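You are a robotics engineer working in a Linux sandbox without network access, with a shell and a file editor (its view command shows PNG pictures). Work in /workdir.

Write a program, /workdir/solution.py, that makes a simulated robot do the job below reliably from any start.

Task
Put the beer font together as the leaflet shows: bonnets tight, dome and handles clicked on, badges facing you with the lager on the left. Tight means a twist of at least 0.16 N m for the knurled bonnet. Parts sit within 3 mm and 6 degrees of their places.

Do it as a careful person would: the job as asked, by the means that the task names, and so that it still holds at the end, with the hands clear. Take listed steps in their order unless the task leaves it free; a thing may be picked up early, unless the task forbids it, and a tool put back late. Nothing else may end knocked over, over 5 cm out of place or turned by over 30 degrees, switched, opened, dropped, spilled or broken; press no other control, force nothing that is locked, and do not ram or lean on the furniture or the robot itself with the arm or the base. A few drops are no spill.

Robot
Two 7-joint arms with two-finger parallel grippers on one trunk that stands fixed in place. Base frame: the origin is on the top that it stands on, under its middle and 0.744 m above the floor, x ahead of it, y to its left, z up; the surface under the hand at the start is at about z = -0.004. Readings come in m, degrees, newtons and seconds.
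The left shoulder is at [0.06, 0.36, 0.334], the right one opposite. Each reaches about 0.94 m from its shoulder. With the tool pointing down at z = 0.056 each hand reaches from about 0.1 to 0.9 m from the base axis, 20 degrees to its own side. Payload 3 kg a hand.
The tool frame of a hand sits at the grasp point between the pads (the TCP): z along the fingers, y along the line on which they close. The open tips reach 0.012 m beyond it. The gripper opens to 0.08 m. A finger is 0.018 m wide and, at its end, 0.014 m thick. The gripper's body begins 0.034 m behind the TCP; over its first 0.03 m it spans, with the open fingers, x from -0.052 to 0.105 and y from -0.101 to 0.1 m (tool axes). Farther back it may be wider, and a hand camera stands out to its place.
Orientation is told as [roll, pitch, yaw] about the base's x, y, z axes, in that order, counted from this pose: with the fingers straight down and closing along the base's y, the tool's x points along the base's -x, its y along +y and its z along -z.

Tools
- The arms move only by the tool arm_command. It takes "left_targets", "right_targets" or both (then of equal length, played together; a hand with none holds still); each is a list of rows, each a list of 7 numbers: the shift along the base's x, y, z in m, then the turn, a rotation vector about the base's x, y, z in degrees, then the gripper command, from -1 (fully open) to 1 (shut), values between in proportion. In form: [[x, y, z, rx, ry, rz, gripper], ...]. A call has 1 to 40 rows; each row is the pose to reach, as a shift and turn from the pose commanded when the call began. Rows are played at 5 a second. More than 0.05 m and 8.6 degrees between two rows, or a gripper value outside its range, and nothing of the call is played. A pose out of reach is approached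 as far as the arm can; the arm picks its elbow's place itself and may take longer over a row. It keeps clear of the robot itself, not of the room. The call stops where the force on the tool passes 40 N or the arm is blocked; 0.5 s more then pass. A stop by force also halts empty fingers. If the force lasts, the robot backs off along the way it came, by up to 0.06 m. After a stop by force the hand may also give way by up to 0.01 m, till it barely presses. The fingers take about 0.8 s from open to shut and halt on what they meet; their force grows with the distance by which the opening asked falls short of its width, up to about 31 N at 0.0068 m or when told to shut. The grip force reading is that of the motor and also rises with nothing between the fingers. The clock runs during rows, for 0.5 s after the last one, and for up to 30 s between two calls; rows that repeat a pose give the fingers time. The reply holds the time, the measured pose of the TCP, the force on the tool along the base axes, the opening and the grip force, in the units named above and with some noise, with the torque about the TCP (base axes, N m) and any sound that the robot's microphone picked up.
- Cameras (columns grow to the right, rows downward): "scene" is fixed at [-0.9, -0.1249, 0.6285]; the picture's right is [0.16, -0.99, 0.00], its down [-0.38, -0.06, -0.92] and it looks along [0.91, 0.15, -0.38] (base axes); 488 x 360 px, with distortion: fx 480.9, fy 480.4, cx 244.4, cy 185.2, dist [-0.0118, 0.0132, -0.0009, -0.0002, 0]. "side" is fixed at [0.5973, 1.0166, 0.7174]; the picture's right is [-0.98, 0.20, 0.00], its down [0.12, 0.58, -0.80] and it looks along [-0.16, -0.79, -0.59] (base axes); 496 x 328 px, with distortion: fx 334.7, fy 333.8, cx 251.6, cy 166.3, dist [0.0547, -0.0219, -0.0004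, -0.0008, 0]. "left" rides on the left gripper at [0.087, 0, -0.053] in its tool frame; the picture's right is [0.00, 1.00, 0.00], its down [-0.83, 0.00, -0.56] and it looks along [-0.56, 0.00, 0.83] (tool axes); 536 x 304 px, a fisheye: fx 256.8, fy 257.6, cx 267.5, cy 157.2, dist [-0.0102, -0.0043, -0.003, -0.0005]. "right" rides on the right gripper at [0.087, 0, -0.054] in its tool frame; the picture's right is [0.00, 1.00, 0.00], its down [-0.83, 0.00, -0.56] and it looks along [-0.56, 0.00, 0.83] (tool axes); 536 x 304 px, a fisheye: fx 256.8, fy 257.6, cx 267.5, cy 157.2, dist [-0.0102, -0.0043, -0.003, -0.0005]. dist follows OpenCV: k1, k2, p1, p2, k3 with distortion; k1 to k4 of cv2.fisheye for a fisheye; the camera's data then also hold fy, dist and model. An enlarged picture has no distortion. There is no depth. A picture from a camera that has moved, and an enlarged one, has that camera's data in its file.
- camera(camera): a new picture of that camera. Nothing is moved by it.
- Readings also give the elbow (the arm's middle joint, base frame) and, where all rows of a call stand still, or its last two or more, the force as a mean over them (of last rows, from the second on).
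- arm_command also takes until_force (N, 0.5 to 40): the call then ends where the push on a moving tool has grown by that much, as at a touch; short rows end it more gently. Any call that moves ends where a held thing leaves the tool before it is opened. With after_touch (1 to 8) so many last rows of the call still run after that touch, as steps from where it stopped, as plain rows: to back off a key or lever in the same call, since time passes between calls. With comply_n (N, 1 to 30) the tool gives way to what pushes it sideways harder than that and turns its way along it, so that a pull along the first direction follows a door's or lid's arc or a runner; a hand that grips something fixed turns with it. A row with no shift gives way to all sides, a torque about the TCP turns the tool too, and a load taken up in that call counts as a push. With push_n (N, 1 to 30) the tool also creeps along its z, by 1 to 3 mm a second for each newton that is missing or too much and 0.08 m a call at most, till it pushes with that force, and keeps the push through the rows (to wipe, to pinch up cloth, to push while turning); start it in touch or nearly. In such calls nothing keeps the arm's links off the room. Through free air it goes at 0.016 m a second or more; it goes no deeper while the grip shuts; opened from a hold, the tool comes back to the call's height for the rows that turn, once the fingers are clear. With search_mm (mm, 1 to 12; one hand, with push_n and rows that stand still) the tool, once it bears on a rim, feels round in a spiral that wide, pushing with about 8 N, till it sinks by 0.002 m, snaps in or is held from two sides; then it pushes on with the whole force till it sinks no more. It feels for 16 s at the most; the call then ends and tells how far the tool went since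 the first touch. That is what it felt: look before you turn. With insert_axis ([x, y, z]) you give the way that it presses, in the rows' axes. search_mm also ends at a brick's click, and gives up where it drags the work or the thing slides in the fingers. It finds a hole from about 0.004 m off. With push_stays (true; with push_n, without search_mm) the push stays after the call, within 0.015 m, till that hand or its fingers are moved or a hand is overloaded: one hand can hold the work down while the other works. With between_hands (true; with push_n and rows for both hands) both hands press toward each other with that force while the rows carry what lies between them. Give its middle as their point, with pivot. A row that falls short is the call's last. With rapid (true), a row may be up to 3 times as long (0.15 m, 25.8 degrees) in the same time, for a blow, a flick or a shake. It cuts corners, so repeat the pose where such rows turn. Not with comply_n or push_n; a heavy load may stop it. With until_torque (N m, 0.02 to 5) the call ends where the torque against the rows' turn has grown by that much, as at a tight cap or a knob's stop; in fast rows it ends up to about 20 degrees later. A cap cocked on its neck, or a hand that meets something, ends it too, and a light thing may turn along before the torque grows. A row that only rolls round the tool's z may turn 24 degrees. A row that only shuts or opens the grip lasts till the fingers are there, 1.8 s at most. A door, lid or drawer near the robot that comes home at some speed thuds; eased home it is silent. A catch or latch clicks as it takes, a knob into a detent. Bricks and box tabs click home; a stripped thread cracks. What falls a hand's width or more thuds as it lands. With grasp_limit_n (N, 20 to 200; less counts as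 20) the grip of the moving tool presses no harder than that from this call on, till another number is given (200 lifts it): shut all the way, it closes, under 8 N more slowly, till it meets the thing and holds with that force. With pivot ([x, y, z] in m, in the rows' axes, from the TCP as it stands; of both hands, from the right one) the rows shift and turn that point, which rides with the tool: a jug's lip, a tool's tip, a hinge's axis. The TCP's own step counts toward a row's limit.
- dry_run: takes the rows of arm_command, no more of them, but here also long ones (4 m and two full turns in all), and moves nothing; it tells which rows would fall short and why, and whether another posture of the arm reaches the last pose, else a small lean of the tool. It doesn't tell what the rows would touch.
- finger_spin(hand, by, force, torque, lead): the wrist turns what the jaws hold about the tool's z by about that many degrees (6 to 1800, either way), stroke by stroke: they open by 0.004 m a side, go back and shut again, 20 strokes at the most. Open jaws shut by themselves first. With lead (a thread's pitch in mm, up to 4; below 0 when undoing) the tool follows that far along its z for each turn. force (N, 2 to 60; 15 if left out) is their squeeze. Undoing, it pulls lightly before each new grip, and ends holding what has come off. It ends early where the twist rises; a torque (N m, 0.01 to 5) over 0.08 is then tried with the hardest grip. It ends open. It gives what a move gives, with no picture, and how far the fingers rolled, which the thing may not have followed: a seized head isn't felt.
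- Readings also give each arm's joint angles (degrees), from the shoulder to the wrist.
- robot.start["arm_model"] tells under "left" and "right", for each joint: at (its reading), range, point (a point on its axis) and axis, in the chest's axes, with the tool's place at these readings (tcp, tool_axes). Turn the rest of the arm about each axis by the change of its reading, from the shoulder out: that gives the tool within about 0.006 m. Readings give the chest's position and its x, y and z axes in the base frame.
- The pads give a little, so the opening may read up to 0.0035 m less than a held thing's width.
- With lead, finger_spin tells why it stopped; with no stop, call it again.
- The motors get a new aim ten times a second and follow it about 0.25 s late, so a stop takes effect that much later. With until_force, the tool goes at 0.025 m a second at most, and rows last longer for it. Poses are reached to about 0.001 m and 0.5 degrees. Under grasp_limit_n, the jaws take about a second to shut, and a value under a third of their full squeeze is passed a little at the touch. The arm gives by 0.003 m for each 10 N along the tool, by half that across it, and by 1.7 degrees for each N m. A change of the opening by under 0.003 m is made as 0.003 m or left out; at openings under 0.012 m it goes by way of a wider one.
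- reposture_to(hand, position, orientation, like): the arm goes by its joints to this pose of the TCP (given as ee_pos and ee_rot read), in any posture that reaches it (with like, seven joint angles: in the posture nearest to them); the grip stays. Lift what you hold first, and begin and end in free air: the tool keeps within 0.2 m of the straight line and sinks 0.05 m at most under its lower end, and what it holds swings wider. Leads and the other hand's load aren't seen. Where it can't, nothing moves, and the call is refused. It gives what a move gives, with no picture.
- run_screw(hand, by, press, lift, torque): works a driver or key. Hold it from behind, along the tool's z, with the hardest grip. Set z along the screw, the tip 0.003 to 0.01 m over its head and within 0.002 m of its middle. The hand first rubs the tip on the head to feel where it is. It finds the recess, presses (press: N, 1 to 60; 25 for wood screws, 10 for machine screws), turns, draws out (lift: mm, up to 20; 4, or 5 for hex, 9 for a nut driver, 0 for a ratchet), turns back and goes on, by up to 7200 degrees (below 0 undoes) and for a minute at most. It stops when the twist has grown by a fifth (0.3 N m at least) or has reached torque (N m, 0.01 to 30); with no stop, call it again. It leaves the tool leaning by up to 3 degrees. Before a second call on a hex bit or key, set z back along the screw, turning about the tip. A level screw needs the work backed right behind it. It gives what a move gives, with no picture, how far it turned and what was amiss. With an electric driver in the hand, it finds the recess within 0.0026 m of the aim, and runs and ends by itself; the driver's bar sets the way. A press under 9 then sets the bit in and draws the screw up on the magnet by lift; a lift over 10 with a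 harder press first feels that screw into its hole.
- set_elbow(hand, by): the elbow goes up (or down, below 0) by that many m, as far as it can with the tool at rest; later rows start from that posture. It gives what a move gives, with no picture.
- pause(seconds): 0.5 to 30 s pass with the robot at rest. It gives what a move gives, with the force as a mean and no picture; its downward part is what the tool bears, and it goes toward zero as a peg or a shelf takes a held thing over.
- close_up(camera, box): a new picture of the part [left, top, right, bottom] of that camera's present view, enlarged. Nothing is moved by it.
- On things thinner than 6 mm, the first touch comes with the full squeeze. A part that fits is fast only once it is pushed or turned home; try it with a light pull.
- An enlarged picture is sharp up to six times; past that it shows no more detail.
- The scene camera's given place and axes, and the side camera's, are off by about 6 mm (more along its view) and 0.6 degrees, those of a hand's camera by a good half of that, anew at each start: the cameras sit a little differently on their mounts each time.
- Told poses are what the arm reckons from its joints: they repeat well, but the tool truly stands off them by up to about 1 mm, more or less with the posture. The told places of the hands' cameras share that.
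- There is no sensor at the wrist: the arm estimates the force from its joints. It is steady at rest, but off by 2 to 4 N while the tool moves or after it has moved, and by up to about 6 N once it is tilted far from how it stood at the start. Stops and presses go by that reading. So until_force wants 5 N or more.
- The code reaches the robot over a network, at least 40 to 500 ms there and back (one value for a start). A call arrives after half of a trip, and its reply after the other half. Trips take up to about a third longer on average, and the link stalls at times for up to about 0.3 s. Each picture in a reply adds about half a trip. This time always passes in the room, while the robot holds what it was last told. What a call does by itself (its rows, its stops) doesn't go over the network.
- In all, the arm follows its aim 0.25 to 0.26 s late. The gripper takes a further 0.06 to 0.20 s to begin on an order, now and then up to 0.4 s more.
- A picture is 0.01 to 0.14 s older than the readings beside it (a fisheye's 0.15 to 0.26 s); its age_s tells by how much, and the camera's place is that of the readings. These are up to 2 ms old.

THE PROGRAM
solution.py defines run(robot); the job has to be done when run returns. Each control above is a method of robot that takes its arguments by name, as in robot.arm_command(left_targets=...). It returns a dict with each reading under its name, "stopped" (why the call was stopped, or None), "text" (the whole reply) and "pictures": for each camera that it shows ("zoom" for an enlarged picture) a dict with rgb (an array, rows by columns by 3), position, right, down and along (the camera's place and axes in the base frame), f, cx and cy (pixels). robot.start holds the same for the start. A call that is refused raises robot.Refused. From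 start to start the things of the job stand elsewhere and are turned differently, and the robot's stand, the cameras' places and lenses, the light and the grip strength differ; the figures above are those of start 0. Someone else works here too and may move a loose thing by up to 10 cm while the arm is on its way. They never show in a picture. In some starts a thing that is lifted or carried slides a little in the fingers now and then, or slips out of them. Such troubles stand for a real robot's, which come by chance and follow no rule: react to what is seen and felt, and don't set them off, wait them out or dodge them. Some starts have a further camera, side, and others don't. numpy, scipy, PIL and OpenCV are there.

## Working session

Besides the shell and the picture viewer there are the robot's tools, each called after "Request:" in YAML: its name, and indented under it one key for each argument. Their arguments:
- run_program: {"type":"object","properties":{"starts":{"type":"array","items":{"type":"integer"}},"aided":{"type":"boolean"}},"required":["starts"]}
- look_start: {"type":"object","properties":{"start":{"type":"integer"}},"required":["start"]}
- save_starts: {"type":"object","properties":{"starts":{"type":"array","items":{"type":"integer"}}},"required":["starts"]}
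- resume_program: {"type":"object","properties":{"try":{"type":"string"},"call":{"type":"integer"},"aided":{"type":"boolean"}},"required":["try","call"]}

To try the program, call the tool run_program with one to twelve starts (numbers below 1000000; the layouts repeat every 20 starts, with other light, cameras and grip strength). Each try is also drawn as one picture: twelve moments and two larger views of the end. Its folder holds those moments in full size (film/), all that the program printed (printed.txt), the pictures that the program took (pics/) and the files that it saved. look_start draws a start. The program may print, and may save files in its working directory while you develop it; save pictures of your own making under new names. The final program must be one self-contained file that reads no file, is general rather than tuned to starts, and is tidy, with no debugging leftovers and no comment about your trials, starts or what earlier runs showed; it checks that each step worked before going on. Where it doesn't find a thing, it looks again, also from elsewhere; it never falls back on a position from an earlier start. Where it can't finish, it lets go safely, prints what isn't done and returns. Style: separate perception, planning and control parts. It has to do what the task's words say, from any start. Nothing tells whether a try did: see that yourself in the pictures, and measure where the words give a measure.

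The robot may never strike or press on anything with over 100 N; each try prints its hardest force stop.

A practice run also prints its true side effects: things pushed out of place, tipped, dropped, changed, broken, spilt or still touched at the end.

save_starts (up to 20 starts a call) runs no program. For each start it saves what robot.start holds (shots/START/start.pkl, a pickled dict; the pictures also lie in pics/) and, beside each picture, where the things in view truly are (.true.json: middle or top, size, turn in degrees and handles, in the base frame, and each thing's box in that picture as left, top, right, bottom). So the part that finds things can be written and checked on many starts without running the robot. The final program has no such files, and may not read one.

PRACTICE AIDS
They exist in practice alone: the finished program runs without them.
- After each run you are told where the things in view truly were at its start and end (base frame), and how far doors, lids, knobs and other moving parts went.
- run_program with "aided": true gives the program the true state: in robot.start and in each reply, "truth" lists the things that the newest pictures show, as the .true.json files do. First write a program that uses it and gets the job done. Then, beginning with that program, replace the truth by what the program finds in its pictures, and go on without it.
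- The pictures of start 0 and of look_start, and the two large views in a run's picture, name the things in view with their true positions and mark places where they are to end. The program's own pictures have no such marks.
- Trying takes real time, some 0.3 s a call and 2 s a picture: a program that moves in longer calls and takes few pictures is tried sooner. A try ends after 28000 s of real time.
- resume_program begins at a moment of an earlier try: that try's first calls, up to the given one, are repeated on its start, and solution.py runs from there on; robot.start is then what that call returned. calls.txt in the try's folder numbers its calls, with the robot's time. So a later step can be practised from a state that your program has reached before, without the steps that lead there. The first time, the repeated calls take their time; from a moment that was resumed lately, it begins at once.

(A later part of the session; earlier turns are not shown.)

```bash
cd /workdir && cat src/c_parts.py src/d_view.py src/e_fit.py
```

```text
# The font stands on the origin of its drawing. Its taps point along -x, and +y is on the left.
SIDES = {"left": 1, "right": -1}
PLATE_TOP, RACK_TOP, COLUMN_TOP, SLOT_TOP, TAP_TOP = 5.0, 9.5, 234.0, 222.0, 211.7
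TRAY_X, TAP_X, TAP_Y = -105.0, -75.0, 62.0


def tap_shape(pose=None):
    return Lathe([(5.5, 138), (8.4, 180), (14, 180), (14, 201.4), (12, 201.4), (12, TAP_TOP)],
                 [(12, TAP_TOP), (9.9, TAP_TOP), (14, 201.4)], pose)


def font_shape():
    solids = [Block((-165, 45), (-110, 110), (0.3, 4.5)),
              Block((TRAY_X - 49, TRAY_X + 49), (-94, 94), (4.5, 11), outlined=False),
              Lathe([(36, 5), (36, 10), (25, 18), (25, COLUMN_TOP)],
                    [(25, COLUMN_TOP), (21.9, COLUMN_TOP)]),
              Lathe([(17, -100), (19, -98), (19, 98), (17, 100)],
                    pose=shift(0, 0, 190) @ turn("x", 90))]
    for side in SIDES.values():
        solids += [Block((-7.6, 7.6), (side * 32.4, side * 91.6), (205, SLOT_TOP)),
                   tap_shape(shift(TAP_X, side * TAP_Y, 0)),
                   Lathe([(8, TAP_X), (8, 0)], pose=shift(0, side * TAP_Y, 190) @ turn("y", 90))]
        solids += [Lathe([(3.5, 5), (3.5, 6.4)], [(3.5, 6.4)], shift(x, side * 95, 0), False)
                   for x in (-35, 30)]
    return solids


def rack_shape():
    solids = [Block((-60, 60), (-115, 115), (0, RACK_TOP), rim=True)]
    solids += [Block((-42, -28), (y - 29, y + 29), (RACK_TOP, 22), outlined=False)
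               for y in (-50, 50)]
    solids += [Lathe([(r, RACK_TOP), (r, 17)], [(r, 17), (r - 3.7, 17)], shift(35, y, 0))
               for r, y in ((15.8, 85), (15.8, 30), (13.2, -30), (13.2, -85))]
    return solids


def leaflet_shape():
    return [Block((0, 185), (-202, 202), (0, 1)),
            Block((0, 2), (-202, 202), (0, 290), pose=turn("y", 27)),
            Block((132, 185), (-190, 190), (1, 250), outlined=False)]


def tray_shape():
    corners = np.array([(45.3, 90.5), (-45.3, 90.5), (-45.3, -90.5), (45.3, -90.5)])
    solids = [Block((-45, 45), (-90, 90), (0, 2), outlined=False),
              Lines([[(*a, 23.8), (*b, 23.8)] for a, b in zip(corners, np.roll(corners, 1, 0))])]
    for side in (1, -1):
        solids += [Block((side * 42.3, side * 45), (-90, 90), (0, 24), outlined=False),
                   Block((-45, 45), (side * 87.3, side * 90), (0, 24), outlined=False)]
    return solids


class Kind:
    """What is known of a kind of thing.

    Its colour is a range each of redness, yellowness and brightness, and shows at the probes.
    It is sought in steps of grain. Each rest is a way to lie on a level top, with the turn about
    the vertical after which it looks the same; the usual rests come first.
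    """

    def __init__(self, solids, colour, probes, grain, rests, usual=1):
        self.solids, self.colour, self.probes = solids, colour, np.array(probes, float)
        self.grain, self.rests, self.usual = grain * MM, rests, usual


def upright(period=0):
    return np.eye(4), period


def lying(radius, middle, tilt=90):
    return shift(0, 0, radius) @ turn("y", tilt) @ shift(0, 0, -middle), 180


def upturned(height, period=0):
    return shift(0, 0, height) @ turn("y", 180), period


BLACK = ((-0.25, 0.3), (-0.3, 0.3), (0, 0.55))
HOLE = ((-0.5, 1.0), (-0.5, 1.0), (0, 0.42))
PAPER = ((-0.1, 0.1), (-0.1, 0.1), (0.6, 9))
WHITE = ((-0.15, 0.19), (-0.15, 0.21), (0.68, 9))
STEEL = ((-0.2, 0.17), (-0.2, 0.3), (0.4, 9))
RED = ((0.68, 9), (-0.6, 0.6), (0.4, 9))
COPPER = ((0.38, 1.1), (0.05, 1.7), (0.4, 9))
YELLOW = ((0.1, 0.7), (0.55, 9), (0.7, 9))
GREEN = ((-9, -0.03), (0.2, 9), (0.25, 9))
BADGE = [Block((-4, 4), (-25.9, 25.9), (0, 57.8), rim=True)]

KINDS = {
    "plate": Kind([Block((-105, 105), (-110, 110), (0.3, 4.5))], BLACK,
                  lattice((0, -80, 80), (0, -80, 80), [5]), 8, [upright(90)]),
    "tray": Kind(tray_shape(), STEEL, lattice((0, -25, 25), (0, -65, 65), [8]), 6,
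                 [upright(180), upturned(24, 180)]),
    "grid": Kind([Block((-41, 41), (-86, 86), (0, 3.5)), Lathe([(8, 3.5), (8, 19.6)], [(8, 19.6)])],
                 BLACK, lattice((0, -30, 30), (0, -75, 75), [3]), 6, [upright(180)]),
    "seal": Kind([Lathe([(7.7, 0), (7.7, 9)], [(7.7, 9), (3.8, 9)])], RED,
                 lattice((4, -4), (4, -4), [9]), 1.6, [upright(), lying(7.7, 4.5)]),
    "piston": Kind([Lathe([(8, 0), (8, 15), (6, 15), (6, 48), (5.3, 50)], [(5.3, 50), (8, 15)])],
                   WHITE, lattice([0], [0], (25, 5, 14, 36, 46)), 2.6,
                   [upright(), lying(7.4, 25, 93.5), upturned(50)], 2),
    "bonnet": Kind([Lathe([(17, 0), (17, 14.7)], [(17, 14.7), (6.8, 14.7)])], HOLE,
                   lattice((0, -2.5, 2.5), (0, -2.5, 2.5), [14]), 2.2,
                   [upright(), upturned(14.7), lying(17, 7.4)]),
    "dome": Kind([Lathe([(20.5, 0), (20.5, 8.3), (26, 8.3), (26, 19.2), (20, 23), (11, 26.5),
                         (0, 28)], [(26, 19.2)])], COPPER,
                 lattice((0, -12, 12), (0, -12, 12), [20]), 3, [upright(), upturned(28)]),
    "lager badge": Kind(BADGE, YELLOW, lattice([0], (0, -20, 20), (50, 25)), 3,
                        [upright(180), lying(4, 29)]),
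    "cider badge": Kind(BADGE, GREEN, lattice([0], (0, -20, 20), (50, 25)), 3,
                        [upright(180), lying(4, 29)]),
    "handle": Kind([Lathe([(10.45, 0), (10.45, 18), (12.7, 65.4), (7.8, 71.8)])], BLACK,
                   lattice([0], [0], (36, 6, 20, 52, 65)), 2.8,
                   [lying(12.4, 36, 87), upright(), upturned(72)], 2),
}

# The hand is drawn in the tool frame.
HAND_BODY = [Block((-23, 23), (-101, 101), (-65, -34)), Block((-32, 32), (-101, 101), (-145, -65)),
             Block((-52, -23), (-18, 18), (-92, -50)), Block((72, 112), (-16, 16), (-98, -48)),
             Block((32, 72), (-8, 8), (-112, -75))]
PAD_MIDDLE, PAD_HALF = 3.2, 8.8


def finger_shape(opening):
    half = opening / MM / 2
    return [Block((-x, x), (side * (half + inner), side * (half + outer)), zs)
            for side in (1, -1)
            for x, inner, outer, zs in ((PAD_HALF, 0, 14, (-5.6, 12)), (10, 6, 20, (-16, -5.6)),
                                        (10.5, 11, 27, (-34, -16)))]


def pad_edges(opening):
    """The edges of the finger pads that the hand's own camera sees."""
    ends = np.array([[(8.8, 9.1, -5), (8.8, 9.1, 8.5)], [(8.8, 0, -5.4), (8.8, 9, -5.4)],
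                     [(8.8, 0, 9.9), (8.8, 8, 9.9)], [(-8, 8.1, -5.4), (8, 8.1, -5.4)],
                     [(-8.8, 0, -5.4), (-8.8, 7, -5.4)]]) + [0, opening / MM / 2, 0]
    return [Lines(ends), Lines(ends * [1, -1, 1])]


def stand_shape():
    """The fixed parts of the robot, in the base frame: its mast and the feet of its arms."""
    solids = [Lathe([(58, -12), (58, 60), (45, 60), (45, 95)], pose=shift(-15, 0, 0)),
              Block((-140, 62), (-32, 32), (88, 120)),
              Lathe([(27, 0), (27, 900)], pose=shift(-24, 0, 100) @ turn("y", -11))]
    for side in SIDES.values():
        foot = shift(60, side * 360, 0)
        solids += [Block((-150, 97), (-93, 93), (-12, 1), pose=foot),
                   Block((-155, -20), (-92, 92), (0, 75), pose=foot),
                   Lathe([(82, 0), (74, 50), (60, 140), (58, 215)], pose=foot)]
    return solids


# ======================================================================================
# Perception
# ======================================================================================

def sample(image, pixels):
    """The image's values at the pixels, which may be an array of any shape."""
    flat = np.ascontiguousarray(pixels, np.float32).reshape(-1, 2)
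    padded = np.resize(flat, (len(flat) // 1024 + 1, 1024, 2))
    values = cv2.remap(image, padded, None, cv2.INTER_LINEAR, borderMode=cv2.BORDER_REPLICATE)
    values = values.reshape(-1, *image.shape[2:])[:len(flat)]
    return values.reshape(*pixels.shape[:-1], *image.shape[2:])


class View:
    """An enlarged picture, which is free of distortion, with the pose of its camera."""

    def __init__(self, picture, camera, tool, opening):
        self.rgb = picture["rgb"]
        self.focal = picture["f"]
        self.centre = np.array([picture["cx"], picture["cy"]])
        self.told = shift(picture["position"])
        axes = np.column_stack([picture["right"], picture["down"], picture["along"]])
        self.told[:3, :3] = Rotation.from_matrix(axes).as_matrix()
        self.camera, self.tool, self.opening = camera, tool, opening
        self.hand = [Thing("hand", finger_shape(opening) + HAND_BODY[:1], tool)]
        self.levels, self.fields = [], {}
        self.smooth = cv2.blur(self.rgb, (3, 3))
        self.light = np.clip(np.percentile(self.smooth[::4, ::4, 0], 70), 110, 190)
        self.clear = np.ones(self.rgb.shape[:2], np.float32)

    @property
    def pose(self):
        return self.told @ self.camera.correction

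    @property
    def eye(self):
        return self.pose[:3, 3]

    def project(self, points):
        pose = self.pose
        local = (points - pose[:3, 3]) @ pose[:3, :3]
        return self.centre + self.focal * local[..., :2] / np.maximum(local[..., 2:], 1e-4)

    def rays(self, pixels):
        flat = (np.asarray(pixels, float) - self.centre) / self.focal
        return np.concatenate([flat, np.ones_like(flat[..., :1])], -1) @ self.pose[:3, :3].T

    def at_height(self, pixels, height):
        rays = self.rays(pixels)
        return self.eye + rays * ((height - self.eye[2]) / np.minimum(rays[..., 2:], -1e-3))

    def contains(self, pixels, border=3):
        size = np.array(self.rgb.shape[1::-1])
        return ((pixels >= border) & (pixels <= size - 1 - border)).all(-1)

    def shows(self, middle, radius):
        return self.contains(self.project(middle), -radius / self.pixel_size(middle))

    def cover(self, things):
        """Leaves out the parts of the picture that these things fill."""
        for thing in things:
            for solid in thing.solids:
                points = thing.point(apply(solid.pose, solid.surface(25)))
                points = points[apply(inverse(self.pose), points)[:, 2] > 0.02]
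                if len(points):
                    hull = cv2.convexHull(self.project(points).astype(np.int32))
                    cv2.fillConvexPoly(self.clear, hull, 0)
        self.fields.clear()

    def seen(self, pixels):
        return sample(self.clear, pixels) * self.contains(pixels)

    def pixel_size(self, point):
        return max(apply(inverse(self.pose), point)[2], 0.03) / self.focal

    def normals(self, points, along):
        """The unit normals, in the picture, of edges through the points."""
        step = unit(self.project(points + along * 1e-4) - self.project(points))
        return np.stack([-step[:, 1], step[:, 0]], 1)

    def level(self, index):
        """The picture halved so many times, its dark tones stretched and its colours deepened."""
        if not self.levels:
            tones = 26 * np.sqrt(self.rgb.astype(np.float32) + 20)
            hues = cv2.GaussianBlur(tones - tones.mean(2, keepdims=True), (0, 0), 1.0)
            self.levels.append(cv2.GaussianBlur(tones, (0, 0), 0.7) + 2 * hues)
        while len(self.levels) <= index:
            self.levels.append(cv2.pyrDown(self.levels[-1]))
        return self.levels[index]

    def tinted(self, points, colour):
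        """For each point: whether it has a colour in that range, and whether it is seen at all."""
        pixels = self.project(points)
        seen = self.seen(pixels) > 0.9
        red, green, blue = ((5.0 + sample(self.smooth, pixels[seen])) / self.camera.cast).T
        found = np.stack([np.log(red / green), np.log(green / blue),
                          np.maximum(red, green) / self.light], 1)
        result = np.array([seen, seen], float)
        low, high = np.transpose(colour)
        result[0, seen] = ((found > low) & (found < high)).all(1)
        return result

    def field(self, index):
        """For each pixel of a level: the doubled direction of its edge, and whether it counts."""
        if index not in self.fields:
            dx = cv2.Scharr(self.level(index), cv2.CV_32F, 1, 0, scale=1 / 32)
            dy = cv2.Scharr(self.level(index), cv2.CV_32F, 0, 1, scale=1 / 32)
            xx, yy, xy = (dx * dx).sum(2), (dy * dy).sum(2), (dx * dy).sum(2)
            energy = xx + yy
            floor = (2 * np.median(energy) + 0.5 * cv2.GaussianBlur(energy, (0, 0), 3)
                     + (self.level(index).mean(2) / 85) ** 3)
            gain = 0.8 / (energy + floor) + 0.5 / (energy + floor + 1500)
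            edges = np.dstack([(xx - yy) * gain, 2 * xy * gain])
            edges -= 0.7 * cv2.GaussianBlur(edges, (0, 0), 8)  # wood grain runs one way all over
            counts = np.pad(self.clear[::2 ** index, ::2 ** index][1:-1, 1:-1], 1)[..., None]
            self.fields[index] = np.dstack([edges * counts, counts])
        return self.fields[index]

    def agreement(self, points, along, offsets, tolerance):
        """For each offset: how much of the edges the picture bears out, and how much it shows."""
        index = int(np.clip(math.log2(tolerance / self.pixel_size(points.mean(0))) + 0.5, 0, 5))
        nx, ny = self.normals(points, along).T
        weight = length(np.cross(along, unit(points - self.eye)))
        wanted = (np.stack([nx * nx - ny * ny, 2 * nx * ny, 1 + 0 * nx]) * weight).T
        local = (apply(inverse(self.pose), points).T.astype(np.float32)[:, None]
                 + (offsets @ self.pose[:3, :3]).T.astype(np.float32)[:, :, None])
        focal, cx, cy = np.float32([self.focal, *self.centre]) / 2 ** index
        gain = focal / np.maximum(local[2], 1e-3)
        found = cv2.remap(self.field(index), local[0] * gain + cx, local[1] * gain + cy,
                          cv2.INTER_LINEAR)
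        sums = np.einsum("opc,pc->co", found, wanted.astype(np.float32))
        return np.array([sums[0] + sums[1], sums[2]])

    def snap(self, points, along, reach):
        """Finds the picture's edge near each point: its pixel, its normal and a weight."""
        reach = max(reach / self.pixel_size(points.mean(0)), 2.0)
        index = int(np.clip(math.log2(reach / 5), 0, 4))
        stride = 2 ** index
        steps = span(reach / stride + 2, 1.0)
        pixels, normals = self.project(points), self.normals(points, along)
        across = pixels[:, None] / stride + steps[:, None] * normals[:, None]
        sideways = span(2, 1.0)[:, None, None, None] * (normals[:, None, ::-1] * [1, -1])
        colours = sample(self.level(index), across + sideways).mean(0)
        slope = length(colours[:, 2:] - colours[:, :-2]) / 2
        before, here, after = slope[:, :-2], slope[:, 1:-1], slope[:, 2:]
        nearness = np.exp(-(steps[2:-2] * stride / reach) ** 2)
        merit = np.where((here >= before) & (here > after), here / (here + 15) * nearness, 0)
        pick = np.arange(len(points)), merit.argmax(1)
        before, here, after = before[pick], here[pick], after[pick]
        fine = np.clip(0.5 * (after - before) / np.maximum(2 * here - before - after, 1e-6), -1, 1)
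        found = pixels + ((steps[2:-2][pick[1]] + fine) * stride)[:, None] * normals
        weight = (merit[pick] > 0) * here ** 2 / (here ** 2 + 36) * self.seen(found)
        return found, normals, weight

    def edge_planes(self, points, along, reach):
        """The planes through the eye and the edges found near the points, with weights."""
        found, normals, weight = self.snap(points, along, reach)
        planes = np.cross(self.rays(found), self.rays(found + normals[:, ::-1] * [1, -1]))
        return unit(planes), weight

    def outline(self, thing, spacing, others=()):
        points, along = thing.outline(self.eye, spacing, [*others, *self.hand])
        inside = self.contains(self.project(points))
        return points[inside], along[inside]


def match(thing, views, offsets, tolerance, others=(), samples=400):
    """From 0 to 1, how well the views show the thing's edges, for each offset from its place."""
    middle, radius = thing.ball()
    sums, most = np.zeros((2, len(offsets))), 1
    for view in views:
        rows = np.flatnonzero(view.contains(view.project(middle + offsets),
                                            -0.4 * radius / view.pixel_size(middle)))
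        if not len(rows):
            continue
        points, along = thing.outline(view.eye, max(1.3 * tolerance, radius / 16),
                                      [*others, *view.hand])
        if len(points):
            some = np.linspace(0, len(points) - 1, min(samples, len(points))).astype(int)
            for part in np.array_split(rows, len(rows) // 4000 + 1):
                sums[:, part] += view.agreement(points[some], along[some], offsets[part], tolerance)
            most = max(most, len(some))
    return sums[0] / (sums[1] + 0.2 * most)


def grade(thing, views, tolerance, others=()):
    """From 0 to 1, how well the views show the thing's edges. Its worst side counts for more."""
    middle, radius = thing.ball()
    sums, most = np.zeros((2, 4)), 1
    for view in views:
        if not view.shows(middle, 0.4 * radius):
            continue
        points, along = thing.outline(view.eye, radius / 20, [*others, *view.hand])
        outward = np.cross(along, points - view.eye)
        outward *= np.sign((outward * (points - middle)).sum(1))[:, None]
        across = np.cross(unit(middle - view.eye), thing.pose[:3, 1])
        sides = np.round(np.arctan2(outward @ across, outward @ thing.pose[:3, 1]) * 2 / math.pi) % 4
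        for side in np.unique(sides):
            sums[:, int(side)] += view.agreement(points[sides == side], along[sides == side],
                                                 np.zeros((1, 3)), tolerance)[:, 0]
        most = max(most, len(points))
    overall = sums[0].sum() / (sums[1].sum() + most * min(0.05 * len(views), 0.5))
    return 0.6 * overall + 0.4 * ((sums[0] + 4 * overall) / (sums[1] + 4)).min()


def best_match(guesses, views, offsets, tolerance, others=()):
    """The guess, shifted by one of the offsets, that the views bear out best."""
    scores = np.array([match(guess, views, offsets, tolerance, others) for guess in guesses])
    guess, offset = np.unravel_index(scores.argmax(), scores.shape)
    return guesses[guess].at(shift(offsets[offset]) @ guesses[guess].pose)


def freedom(millimetres, degrees=0, percent=0.0, axes=DOWNWARD):
    """How far a thing may be from its guess: along and about the axes of a pose, and in size."""
    spread = np.diag([*np.broadcast_to(millimetres, 3) * MM,
                      *np.radians(np.broadcast_to(degrees, 3)), percent / 100])
    return block_diag(axes[:3, :3], axes[:3, :3], 1) @ spread


def edge_errors(thing, view, reach, others):
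    """How far the thing's edges lie from those in a view.

    Returns the errors, their weights, the size of a pixel, and how the errors change with the
    thing's pose and size (7 columns) and with the camera's pose on its mount (6 columns).
    """
    points, along = view.outline(thing, thing.ball()[1] / 36, others)
    if len(points) < 4:
        return None
    planes, weight = view.edge_planes(points, along, reach)
    lever, ray, axes = points - thing.origin, points - view.eye, view.pose[:3, :3]
    return ((ray * planes).sum(1), weight, np.full(len(ray), view.pixel_size(points.mean(0))),
            np.column_stack([planes, np.cross(lever, planes), (lever * planes).sum(1)]),
            -np.hstack([planes @ axes, np.cross(ray, planes) @ axes]))


def robust_step(errors, weight, pixel, effect, reach, state):
    """The step that best removes the errors, for unknowns that should each stay within 1 of 0."""
    step = np.zeros(len(state))
    for share in (1, 0.7, 0.5, 0.35, 0.25, 0.25):
        spread = np.maximum(share * reach, 0.6 * pixel)
        trust = 0.2 * weight / (spread * (1 + ((errors + effect @ step) / spread) ** 2)) ** 2
        step = np.linalg.solve(effect.T @ (effect * trust[:, None]) + np.eye(len(state)),
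                               -effect.T @ (errors * trust) - state)
    return step


def fit(thing, views, spread, reaches, others=()):
    """The thing with its edges drawn onto those of the views, over shrinking reaches (mm)."""
    views = [view for view in views if view.shows(*thing.ball())]
    state, scale = np.zeros(7), thing.scale
    for reach in np.array(reaches) * MM:
        terms = [edge_errors(thing, view, reach, others) for view in views]
        if not any(terms):
            break
        errors, weight, pixel, effect, _ = map(np.concatenate, zip(*filter(None, terms)))
        step = robust_step(errors, weight, pixel, effect @ spread, reach, state)
        state += step
        thing = thing.at(nudged(thing.pose, spread @ step), scale * (1 + spread[6] @ state))
    return thing


def pads_in(view):
    return Thing("pads", pad_edges(view.opening), view.tool)


def colour_cast(views):
    """The colour that the white of the fingers has in these views."""
    colours = []
    for view in views:
        beside_pads = lattice([8.8], np.array([1, -1]) * (view.opening / MM / 2 + 11.5), span(3, 1))
        pixels = view.project(apply(view.tool, beside_pads * MM))
        colours.append(sample(view.smooth, pixels[view.contains(pixels)]))
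    white = 5.0 + np.median(np.vstack(colours), 0)
    return white / white.max()


def centre_camera(camera, views):
    """Sets a camera's place on its mount by where it sees its own finger pads."""
    pads = pads_in(views[0])
    offsets = lattice(span(0.01, 0.0008), span(0.01, 0.0008), span(0.015, 0.0015))
    seen = best_match([pads], views, offsets @ views[0].told[:3, :3].T, 0.0008)
    seen = fit(seen, views, freedom(3), (1, 0.5))
    camera.correction = shift((pads.origin - seen.origin) @ views[0].told[:3, :3])
    camera.cast = colour_cast(views)


def calibrate(font, font_views, pad_views, reaches):
    """Fits the font's pose and size together with the cameras' poses on their mounts."""
    cameras = list(dict.fromkeys(view.camera for view in font_views))
    spread = block_diag(freedom(20, (0, 0, 10), 10), *[freedom(3, 0.5)[:6, :6]] * len(cameras))
    state = np.zeros(len(spread))
    for reach in np.array(reaches) * MM:
        terms = []
        for view in font_views + pad_views:
            of_font = view in font_views
            found = (edge_errors(font, view, reach, ()) if of_font
                     else edge_errors(pads_in(view), view, 0.0006, ()))
            if found:
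                effect = [found[3] * of_font] + [found[4] * (c is view.camera) for c in cameras]
                terms.append((found[0], found[1] * (1 if of_font else 5), found[2],
                              np.hstack(effect) @ spread))
        step = robust_step(*map(np.concatenate, zip(*terms)), reach, state)
        state += step
        step = spread @ step
        font = font.at(nudged(font.pose, step), font.scale * (1 + step[6]))
        for camera, change in zip(cameras, step[7:].reshape(-1, 6)):
            camera.correction = camera.correction @ nudged(np.eye(4), change)
    return font
```

```bash
cd /workdir && cat src/f_find.py src/g_kin.py src/h_space.py
```

```text
def tint_share(views, points, colour):
    """For each point, the share of the views in which it has the colour."""
    middle = points.mean(0)
    radius = length(points - middle).max() + 0.01
    hits, seen = sum((view.tinted(points, colour) for view in views if view.shows(middle, radius)),
                     np.zeros((2, len(points))))
    return hits / (seen + min(0.02 * len(views), 0.4))


def merit(thing, views, tolerance, others):
    """From 0 to 1, how well edges and colour together bear a thing out."""
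    kind = KINDS[thing.kind]
    tint = tint_share(views, thing.point(kind.probes), kind.colour).mean()
    return grade(thing, views, tolerance, others) * min(1, 0.3 + tint)


def resting(name, rest, scale):
    """A thing in one of its rests over the origin, in all the turns worth telling apart."""
    kind, (pose, period) = KINDS[name], rest
    pose = pose.copy()
    pose[:3, 3] *= scale * MM
    thing = Thing(name, kind.solids, pose, scale)
    count = math.ceil(math.radians(period) * thing.ball()[1] / (2.4 * kind.grain))
    return [thing.at(turn("z", yaw) @ pose) for yaw in np.linspace(0, period, count or 1, False)]


def sweep(name, rests, scale, views, spots, count):
    """So many of the likeliest guesses for a thing that rests on one of the spots."""
    kind, scores, guesses = KINDS[name], [], []
    for rest in rests:
        turns = resting(name, rest, scale)
        probes = np.array([guess.point(kind.probes) for guess in turns])
        height = probes[:, 0].mean(0)
        likely = spots[tint_share(views, spots + height, kind.colour) > 0.34]
        cells = np.floor(likely[:, :2] / (0.12 if height[2] > 0.018 else 0.4)) @ [1, 100]
        for cell in np.unique(cells):
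            here = likely[cells == cell]
            middle = here.mean(0)
            table = np.array([match(guess.at(shift(middle) @ guess.pose), views, here - middle,
                                    kind.grain, samples=32) for guess in turns])
            top = np.argsort(-table.max(0))[:1500]
            here, best, best_turn = here[top], table.max(0)[top], table.argmax(0)[top]
            points = here[:, None] + probes[best_turn]
            tint = tint_share(views, points.reshape(-1, 3), kind.colour).reshape(len(top), -1)
            best *= 0.2 + tint.mean(1)
            for _ in range(count):
                index = best.argmax()
                guess = turns[best_turn[index]]
                scores.append(best[index])
                guesses.append(guess.at(shift(here[index]) @ guess.pose))
                best[length(here - here[index]) < 5 * kind.grain] = -1
    return [guesses[index] for index in np.argsort(scores)[::-1][:count] if scores[index] > 0]


def is_round(thing):
    return isinstance(thing.solids[0], Lathe)


def is_lying(thing):
    return abs(thing.axis[2]) < 0.6


def spun(thing, axis, degrees):
    """The thing turned about an axis through its middle."""
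    middle = thing.ball()[0]
    return thing.at(shift(middle) @ turn(axis, degrees) @ shift(-middle) @ thing.pose)


def home_in(thing, views, reach, finest, others, height=0.0):
    """Searches about a resting thing's place, from coarse to fine, then fits it to the views."""
    axes = [UP, thing.pose[:3, 1]] if is_lying(thing) else [UP] * (not is_round(thing))
    tolerance = reach / 6
    offsets = lattice(span(reach, tolerance), span(reach, tolerance), span(height, 0.003))
    while True:
        angle = math.degrees(2 * tolerance / thing.ball()[1])
        guesses = [thing] + [spun(thing, axis, sign * angle) for axis in axes for sign in (1, -1)]
        thing = best_match(guesses, views, offsets, tolerance, others)
        if tolerance < finest * MM:
            break
        tolerance *= 0.6
        near = span(4 * tolerance, 0.8 * tolerance)
        offsets = lattice(near, near, span(min(height, tolerance), tolerance))
    tilt = 10 if is_lying(thing) else 1
    return fit(thing, views, freedom((5, 5, 2), (tilt, tilt, 10)),
               np.array([2.2, 1.6, 1, 1]) * finest, others)


def settle(guess, views, reach, finest, others, height=0.0):
    """Homes in on a guess, a lying one both ways round. Returns its merit and the fit."""
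    fits = [home_in(spun(guess, UP, way), views, reach, finest, others, height)
            for way in ((0, 180) if is_lying(guess) else (0,))]
    return max(((merit(thing, views, 0.7 * finest * MM, others), thing) for thing in fits),
               key=lambda pair: pair[0])


def find_font(views):
    """A first guess at the font, from its dark plate and then from its whole outline."""
    spots = lattice(np.arange(0, 0.75, 0.008), span(0.5, 0.008), [-0.005])
    guesses = [Thing("font", font_shape(), plate.pose @ turn("z", yaw + more)
                     @ shift(0.06 * scale, 0, 0), scale)
               for plate in sweep("plate", KINDS["plate"].rests, 1.0, views, spots, 2)
               for yaw, more, scale in lattice(range(0, 360, 90), (-2, 2), (0.96, 1.04))]
    near = span(0.016, 0.004)
    return best_match(guesses, views, lattice(near, near, span(0.008, 0.008)), 0.005)


def find_rack(font, views):
    guess = Thing("rack", rack_shape(), font.pose, font.scale)
    offsets = lattice(span(0.1, 0.004), span(0.1, 0.004) - 0.27, [0]) @ font.pose[:3, :3].T
    return fit(best_match([guess], views, offsets, 0.003), views, freedom((5, 5, 0), (0, 0, 5)),
               (4, 3, 1.5))


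def find_leaflet(font, views):
    """The leaflet, which faces much as the font does, or None."""
    spots = font.origin + lattice(span(0.35, 0.008), span(0.6, 0.008), [0])

    def paper(axes, drawn):
        points = spots[:, None] + np.array(drawn) * MM @ axes.T
        return tint_share(views, points.reshape(-1, 3), PAPER).reshape(len(spots), -1).mean(1)

    face, front = (lattice(xs, span(150, 75), [0]) for xs in ((10, 50, 100), [-30]))
    spots = spots[np.argsort(paper(font.pose[:3, :3], front) - paper(font.pose[:3, :3], face))[:400]]
    best, leaflet = 0.25, None
    for yaw, scale in lattice(span(9, 3), (0.95, 1.0, 1.05, 1.1)):
        guess = Thing("leaflet", leaflet_shape(), font.pose @ turn("z", yaw), scale)
        axes = guess.pose[:3, :3] * scale
        ends = paper(axes, lattice((4, 10), (-192, 192), [0])) - paper(axes, [(0, -218, 0), (0, 218, 0)])
        scores = match(guess, views, spots - font.origin, 0.006) + 0.3 * ends
        if scores.max() > best:
            best, leaflet = scores.max(), guess.at(shift(spots[scores.argmax()] - font.origin) @ guess.pose)
    return leaflet and fit(leaflet, views, freedom((10, 10, 0), (0, 0, 3), 3), (8, 6, 4, 3))


class Scene:
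    """Where everything is believed to be."""

    def __init__(self, font, views):
        self.font = font
        self.stand = Thing("stand", stand_shape(), np.eye(4))
        self.beyond = Thing("beyond", [Block((330, 900), (-900, 900), (0, 270))], font.pose)
        self.loose, self.fitted, self.leaflets = [], [], []
        self.mask(views)
        self.rack = find_rack(font, views)
        self.leaflets = list(filter(None, [find_leaflet(font, views)]))

    @property
    def table(self):
        return self.font.origin[2]

    def things(self, without=None):
        everything = [self.font, self.rack, self.stand, self.beyond, *self.leaflets, *self.fitted,
                      *self.loose]
        return [thing for thing in everything if thing is not without]

    def near(self, thing, views, without=None):
        """The things that may hide some of this one in the views."""
        middle, radius = thing.ball()
        eyes = np.unique([view.eye.round(2) for view in views], axis=0)
        sight = np.linspace(middle, eyes, 30).reshape(-1, 3)
        return [other for other in self.things(without or thing)
                if other.distance(sight).min() < radius]

    def mask(self, views):
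        """Leaves the tall fixed things out of views of the table."""
        tall = [Thing(thing.kind, [solid for solid in thing.solids
                                   if apply(solid.pose, solid.corners())[:, 2].max() > 20],
                      thing.pose, thing.scale) for thing in (self.font, self.stand)]
        for view in views:
            view.clear[:] = 1
            view.cover([*tall, *self.leaflets, *view.hand])

    def spots(self, step, around=None, radius=0.0):
        """Places on which a loose thing may rest, all over the table or around a point."""
        if around is None:
            spots = lattice(np.arange(-0.28, 0.8, step), span(0.7, step), [self.table])
        else:
            spots = lattice(around[0] + span(radius, step), around[1] + span(radius, step),
                            [self.table])
        spots = spots[self.beyond.distance(spots) > 0.001]
        tops = {"font": PLATE_TOP, "rack": RACK_TOP, "tray": 2, "grid": 3.5}
        for base in self.things():
            if base.kind in tops:
                on = base.solids[0].distance(base.drawn(spots) * [1, 1, 0]) < 1
                spots[on, 2] = base.point(0, 0, tops[base.kind])[2]
        return spots

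    def seek(self, name, views, count, spots, any_rest=False, without=None):
        """Up to so many things of a kind that the views show, with their merits, the best first."""
        kind, found = KINDS[name], []
        rests = kind.rests if any_rest else kind.rests[:kind.usual]
        taken = [thing for thing in self.things(without) if thing not in (self.font, self.rack)]
        for thing in taken:
            if thing.kind in (name, "grid") and thing in self.loose:
                spots = spots[thing.distance(spots) > 0.004]
        fits = [settle(guess, views, 3 * kind.grain, 1.3, self.near(guess, views, without), 0.003)
                for guess in sweep(name, rests, self.font.scale, views, spots, 3 + 3 * count)]
        for score, thing in sorted(fits, key=lambda pair: -pair[0]):
            core = thing.point(kind.probes)
            if all((other.distance(core) < 0.002).mean() < 0.3
                   and length(other.ball()[0] - thing.ball()[0]) > 0.01 for other in taken):
                found.append((score, thing))
                taken.append(thing)
        return found[:count]


# ======================================================================================
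# Planning
# ======================================================================================

# For each link: offset along x, offset along z and twist, and balls (x, y, z, radius) that hold it.
LINKS = [
    ((0, 0, 0), [(0, -75, 0, 57), (0, -30, 0, 60), (0, -25, -60, 58), (0, 0, -120, 60)]),
    ((0, 0, -90), [(0, 0, 30, 60), (0, 0, 75, 57), (0, -60, 25, 58), (0, -120, 0, 60),
                   (0, -170, 0, 58)]),
    ((0, 316, 90), [(0, 0, -100, 58), (20, 10, -55, 55), (82, 60, 0, 54), (82, 20, 0, 54)]),
    ((82.5, 0, 90), [(0, 0, 20, 54), (0, 0, 60, 54), (-82, 100, 0, 58), (-60, 55, 10, 55)]),
    ((-82.5, 384, -90), [(0, 0, -220, 58), (0, 35, -175, 50), (0, 70, -125, 36), (0, 85, -70, 36),
                         (0, 82, 0, 50), (0, 35, 0, 52)]),
    ((0, 0, 90), [(0, 0, 5, 52), (45, 5, 0, 52), (88, 35, 0, 50), (88, -10, 0, 50)]),
    ((88, 0, 90), [(0, 0, 70, 48)]),
]
JOINT_SIGNS = np.array([1, 1, 1, -1, 1, -1, 1])
JOINT_ZEROS = np.array([0, 0, 0, 0, 0, 180, 45])
JOINT_LEVERS = np.array([0.6, 0.6, 0.5, 0.5, 0.3, 0.3, 0.15])
FLANGE_TO_TOOL = shift(0, 0, 0.207) @ turn("z", 135)
PARKED = np.array([-80.0, -12, 0, 112, 0, 80, 0])


class Kinematics:
    """Postures of one arm, many at a time. The left arm is the mirror image of the right one."""

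    def __init__(self, side, start):
        model = start["arm_model"][side]
        self.limits = np.array(model["range"], float).T + [[3], [-3]]
        self.shoulder = np.add(start["chest position"], model["point"][0])
        self.mirror = np.diag([1.0, -SIDES[side], 1, 1])
        self.base = shift(self.shoulder) @ self.mirror
        self.offsets = [turn("x", twist) @ shift(x * MM, 0, z * MM) for (x, z, twist), _ in LINKS]
        self.link_balls = [np.array(balls) * MM for _, balls in LINKS]
        self.radii = np.concatenate(self.link_balls)[:, 3]
        self.ball_link = np.repeat(np.arange(7), [len(balls) for balls in self.link_balls])

    def frames(self, postures):
        """The pose of each link and, last, that of the tool."""
        angles = np.radians(np.atleast_2d(postures) * JOINT_SIGNS + JOINT_ZEROS)
        frames, spin = [self.base], np.tile(np.eye(4), (len(angles), 1, 1))
        for offset, angle in zip(self.offsets, angles.T):
            spin[:, 0, 0] = spin[:, 1, 1] = np.cos(angle)
            spin[:, 1, 0], spin[:, 0, 1] = np.sin(angle), -np.sin(angle)
            frames.append(frames[-1] @ offset @ spin)
        return np.stack([*frames[1:], frames[-1] @ FLANGE_TO_TOOL @ self.mirror], 1)

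    def tool(self, postures):
        return self.frames(postures)[:, -1]

    def balls(self, frames):
        return np.concatenate([carried(frames[:, link], balls[:, :3])
                               for link, balls in enumerate(self.link_balls)], 1)

    def solve(self, poses, seeds, rounds=30):
        """The postures near the seeds that reach the poses, and which of them truly do."""
        postures, solved = np.clip(seeds, *self.limits), np.zeros(len(poses), bool)
        for _ in range(rounds):
            busy = np.flatnonzero(~solved)
            if not len(busy):
                break
            frames = self.frames(postures[busy])
            tool, goal = frames[:, -1], poses[busy]
            spin = Rotation.from_matrix(goal[:, :3, :3] @ tool[:, :3, :3].swapaxes(1, 2))
            error = np.hstack([goal[:, :3, 3] - tool[:, :3, 3], 0.25 * spin.as_rotvec()])
            axes = frames[:, :7, :3, 2] * (JOINT_SIGNS * self.mirror[1, 1])[:, None]
            levers = tool[:, None, :3, 3] - frames[:, :7, :3, 3]
            effect = np.concatenate([np.cross(axes, levers), 0.25 * axes], 2)
            damping = (1e-5 + 0.1 * (error ** 2).sum(1))[:, None, None] * np.eye(6)
            for _ in range(2):
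                pull = np.linalg.solve(effect.swapaxes(1, 2) @ effect + damping, error[..., None])
                wanted = postures[busy] + np.degrees(effect @ pull)[..., 0]
                allowed = np.clip(wanted, *self.limits)
                effect[(allowed != wanted) & (allowed == postures[busy])] = 0
            postures[busy] = allowed
            solved[busy] = length(error) < 3e-4
        return postures, solved

    def seeds(self, poses, lean):
        """Postures that point at the poses, the elbow leaning aside by about that angle."""
        local = np.linalg.inv(self.base) @ poses
        wrist = local[:, :3, 3] - 0.2 * local[:, :3, 2]
        postures = np.tile([-lean, 25 if lean else 0, lean, 135, -lean / 2, 55, 0], (len(poses), 1))
        postures[:, 0] += np.degrees(np.arctan2(wrist[:, 1], wrist[:, 0]))
        rest = self.tool(postures)[:, :3, :3].swapaxes(1, 2) @ poses[:, :3, :3]
        roll = np.degrees(np.arctan2(rest[:, 1, 0] - rest[:, 0, 1], rest[:, 0, 0] + rest[:, 1, 1]))
        middle = self.limits[:, 6].mean()
        postures[:, 6] = middle + wrapped(roll - middle)
        return postures

    def slack(self, postures):
        """How far the joint nearest to its end is from it."""
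        return np.minimum(postures - self.limits[0], self.limits[1] - postures).min(-1)


def carried(poses, points):
    """The points as carried by each of the poses."""
    return points @ poses[:, :3, :3].swapaxes(1, 2) + poses[:, None, :3, 3]


class Balls:
    """An obstacle made of balls."""

    def __init__(self, middles, radii):
        self.middles, self.radii = middles, radii

    def corners(self):
        return np.vstack([self.middles - self.radii[:, None], self.middles + self.radii[:, None]])

    def distance(self, points):
        return (cdist(points, self.middles) - self.radii).min(1)


class Space:
    """What one arm must keep clear of, with its fingers so far open and perhaps with a load."""

    AMPLE = 0.04
    FROM_ITSELF = 0.012

    def __init__(self, kinematics, obstacles, table, opening, load=None):
        self.kinematics, self.table = kinematics, table
        self.obstacles = [(o, o.corners().min(0), o.corners().max(0)) for o in obstacles]
        self.fine = self.tool_points(opening, load, 0.005, 0.014)
        self.coarse = self.tool_points(opening, load, 0.015, 0.03)

    @staticmethod
    def tool_points(opening, load, small, large):
        """Points all over the hand and its load, each with the room that it needs."""
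        groups = [(Thing("fingers", finger_shape(opening), np.eye(4)).surface(small), 0.0),
                  (Thing("hand", HAND_BODY, np.eye(4)).surface(large), 0.002)]
        if load is not None:
            groups.append((load.surface(2 * small), 0.0))
        return (np.vstack([points for points, _ in groups]),
                np.concatenate([np.full(len(points), room) for points, room in groups]))

    def gap(self, points, radii):
        """The least gap of each row of balls to the obstacles, up to AMPLE."""
        gaps = np.full(len(points), self.AMPLE)
        reach = radii.max() + self.AMPLE
        lows, highs = points.min(1) - reach, points.max(1) + reach
        for obstacle, low, high in self.obstacles:
            rows = np.flatnonzero(((lows < high) & (highs > low)).all(1))
            near = points[rows]
            row, column = np.nonzero(((near > low - reach) & (near < high + reach)).all(2))
            if len(row):
                depth = obstacle.distance(near[row, column]) - radii[column]
                np.minimum.at(gaps, rows[row], depth)
        return gaps

    def tool_gap(self, poses, fine=True):
        points, room = self.fine if fine else self.coarse
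        points = carried(poses, points)
        above = (points[..., 2] - room).min(1) - self.table
        if fine:
            above[above > 0] = self.AMPLE
        return np.minimum(self.gap(points, room), above)

    def arm_gap(self, postures):
        kinematics = self.kinematics
        frames = kinematics.frames(postures)
        balls, radii, link = kinematics.balls(frames), kinematics.radii, kinematics.ball_link
        free, room = balls[:, link >= 2], radii[link >= 2] + 0.008
        gaps = np.minimum(self.gap(free, room), (free[..., 2] - room).min(1) - self.table)
        outer = np.concatenate([balls[:, link >= 4], carried(frames[:, -1], self.coarse[0])], 1)
        room = np.concatenate([radii[link >= 4], self.coarse[1]]) + self.FROM_ITSELF
        for index in np.flatnonzero(link < 2):
            apart = length(outer - balls[:, index, None]) - room - radii[index]
            gaps = np.minimum(gaps, apart.min(1))
        return gaps

    def whole_gap(self, postures):
        return np.minimum(self.arm_gap(postures),
                          self.tool_gap(self.kinematics.tool(postures), fine=False))

    def reach(self, paths, leans=(0, 35, -35, 75, -75), also=None):
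        """The best postures along each path of tool poses, and their cost (inf if there are none).

        Postures are sought for the first pose of a path and followed from there.
        """
        kinematics = self.kinematics
        best = np.zeros((*paths.shape[:2], 7))
        costs = np.full(len(paths), np.inf)
        starts = [kinematics.seeds(paths[:, 0], lean) for lean in leans] if len(paths) else []
        if also is not None:
            starts.append(np.tile(also, (len(paths), 1)))
        for seeds in starts:
            rows = np.flatnonzero(costs > 0.3)
            postures, cost = seeds[rows, None], np.zeros(len(rows))
            for step in range(paths.shape[1]):
                found, good = kinematics.solve(paths[rows, step], postures[:, -1])
                if step:
                    good &= np.abs(found - postures[:, -1]).max(1) < 28
                postures = np.concatenate([postures, found[:, None]], 1)[good]
                rows, cost = rows[good], cost[good]
                if not len(rows):
                    break
                cost = np.maximum(cost, self.awkwardness(postures[:, -1]))
            better = cost < costs[rows]
            if better.any():
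                best[rows[better]], costs[rows[better]] = postures[better, 1:], cost[better]
        return best, costs

    def awkwardness(self, postures):
        """Grows near obstacles, near the joints' ends and with a low or stretched elbow."""
        gap = self.arm_gap(postures)
        elbow = self.kinematics.frames(postures)[:, 3, 2, 3]
        cost = (1.5 * (1 - gap / self.AMPLE) ** 2
                + np.clip(1 - self.kinematics.slack(postures) / 12, 0, 1) ** 2
                + 3 * np.maximum(0.55 - elbow, 0)
                + np.clip(1 - (postures[:, 3] - 27) / 30, 0, 2) ** 2)
        return np.where(gap > 0, cost, np.inf)

    def route(self, start, goal, avoid=()):
        """Postures that lead from start to goal in straight moves of the joints, or None."""
        kinematics = self.kinematics
        ends = np.array([start, goal])
        end_points = kinematics.tool(ends)[:, :3, 3]
        end_gaps = np.minimum(self.whole_gap(ends) - 0.002, 0.008)

        def clear(postures):
            away = cdist(kinematics.tool(postures)[:, :3, 3], end_points)
            return self.whole_gap(postures) > np.minimum((end_gaps + 0.12 * away).min(1), 0.025)

        def passable(a, b):
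            if any(np.abs(np.concatenate([a, b]) - move).max() < 3 for move in avoid):
                return False
            postures = np.linspace(a, b, int(length((b - a) * JOINT_LEVERS) / 0.8) + 3)
            track = kinematics.tool(postures)[:, :3, 3]
            if (track[:, 2].min() < track[[0, -1], 2].min() - 0.035
                    or length(track - np.linspace(track[0], track[-1], len(track))).max() > 0.16):
                return False
            return clear(postures[1::6]).all() and clear(postures).all()

        if passable(start, goal):
            return [goal]
        random = np.random.default_rng(len(avoid))
        nodes, known = ends, {(0, 1): False}
        for spread in (0, 12, 25, 40):
            extra = self.raised(np.linspace(start, goal, 5))
            if spread:
                extra = np.vstack([nodes, extra])
                extra = extra[random.integers(len(extra), size=90)]
                extra = np.clip(extra + random.normal(0, spread, extra.shape), *kinematics.limits)
            nodes = np.vstack([nodes, extra[clear(extra)]])
            weights = cdist(nodes * JOINT_LEVERS, nodes * JOINT_LEVERS) + 8
            for _ in range(150):
                for (i, j), good in known.items():
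                    if not good:
                        weights[i, j] = weights[j, i] = np.inf
                before = dijkstra(weights, indices=1, return_predecessors=True)[1]
                if before[0] < 0:
                    break
                chain = [0]
                while chain[-1] != 1:
                    chain.append(before[chain[-1]])
                for pair in zip(chain, chain[1:]):
                    if pair not in known:
                        known[pair] = passable(*nodes[list(pair)])
                    if not known[pair]:
                        break
                else:
                    return list(nodes[chain[1:]])
        return None

    def raised(self, postures):
        """The postures, and others like them with the tool higher or farther from the shoulder."""
        kinematics, found = self.kinematics, [postures[1:-1]]
        tools = kinematics.tool(postures)
        outward = unit((tools[:, :3, 3] - kinematics.shoulder) * [1, 1, 0])
        for rise, out in ((0.06, 0), (0.14, 0), (0.25, 0), (0.36, 0), (0.05, 0.08), (0.3, 0.1),
                          (0.05, -0.08), (0.3, -0.08)):
            poses = tools.copy()
            poses[:, :3, 3] += outward * out
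            poses[:, 2, 3] = np.minimum(poses[:, 2, 3] + rise, 0.5)
            solutions, good = kinematics.solve(poses, postures)
            found.append(solutions[good])
        return np.vstack(found)
```

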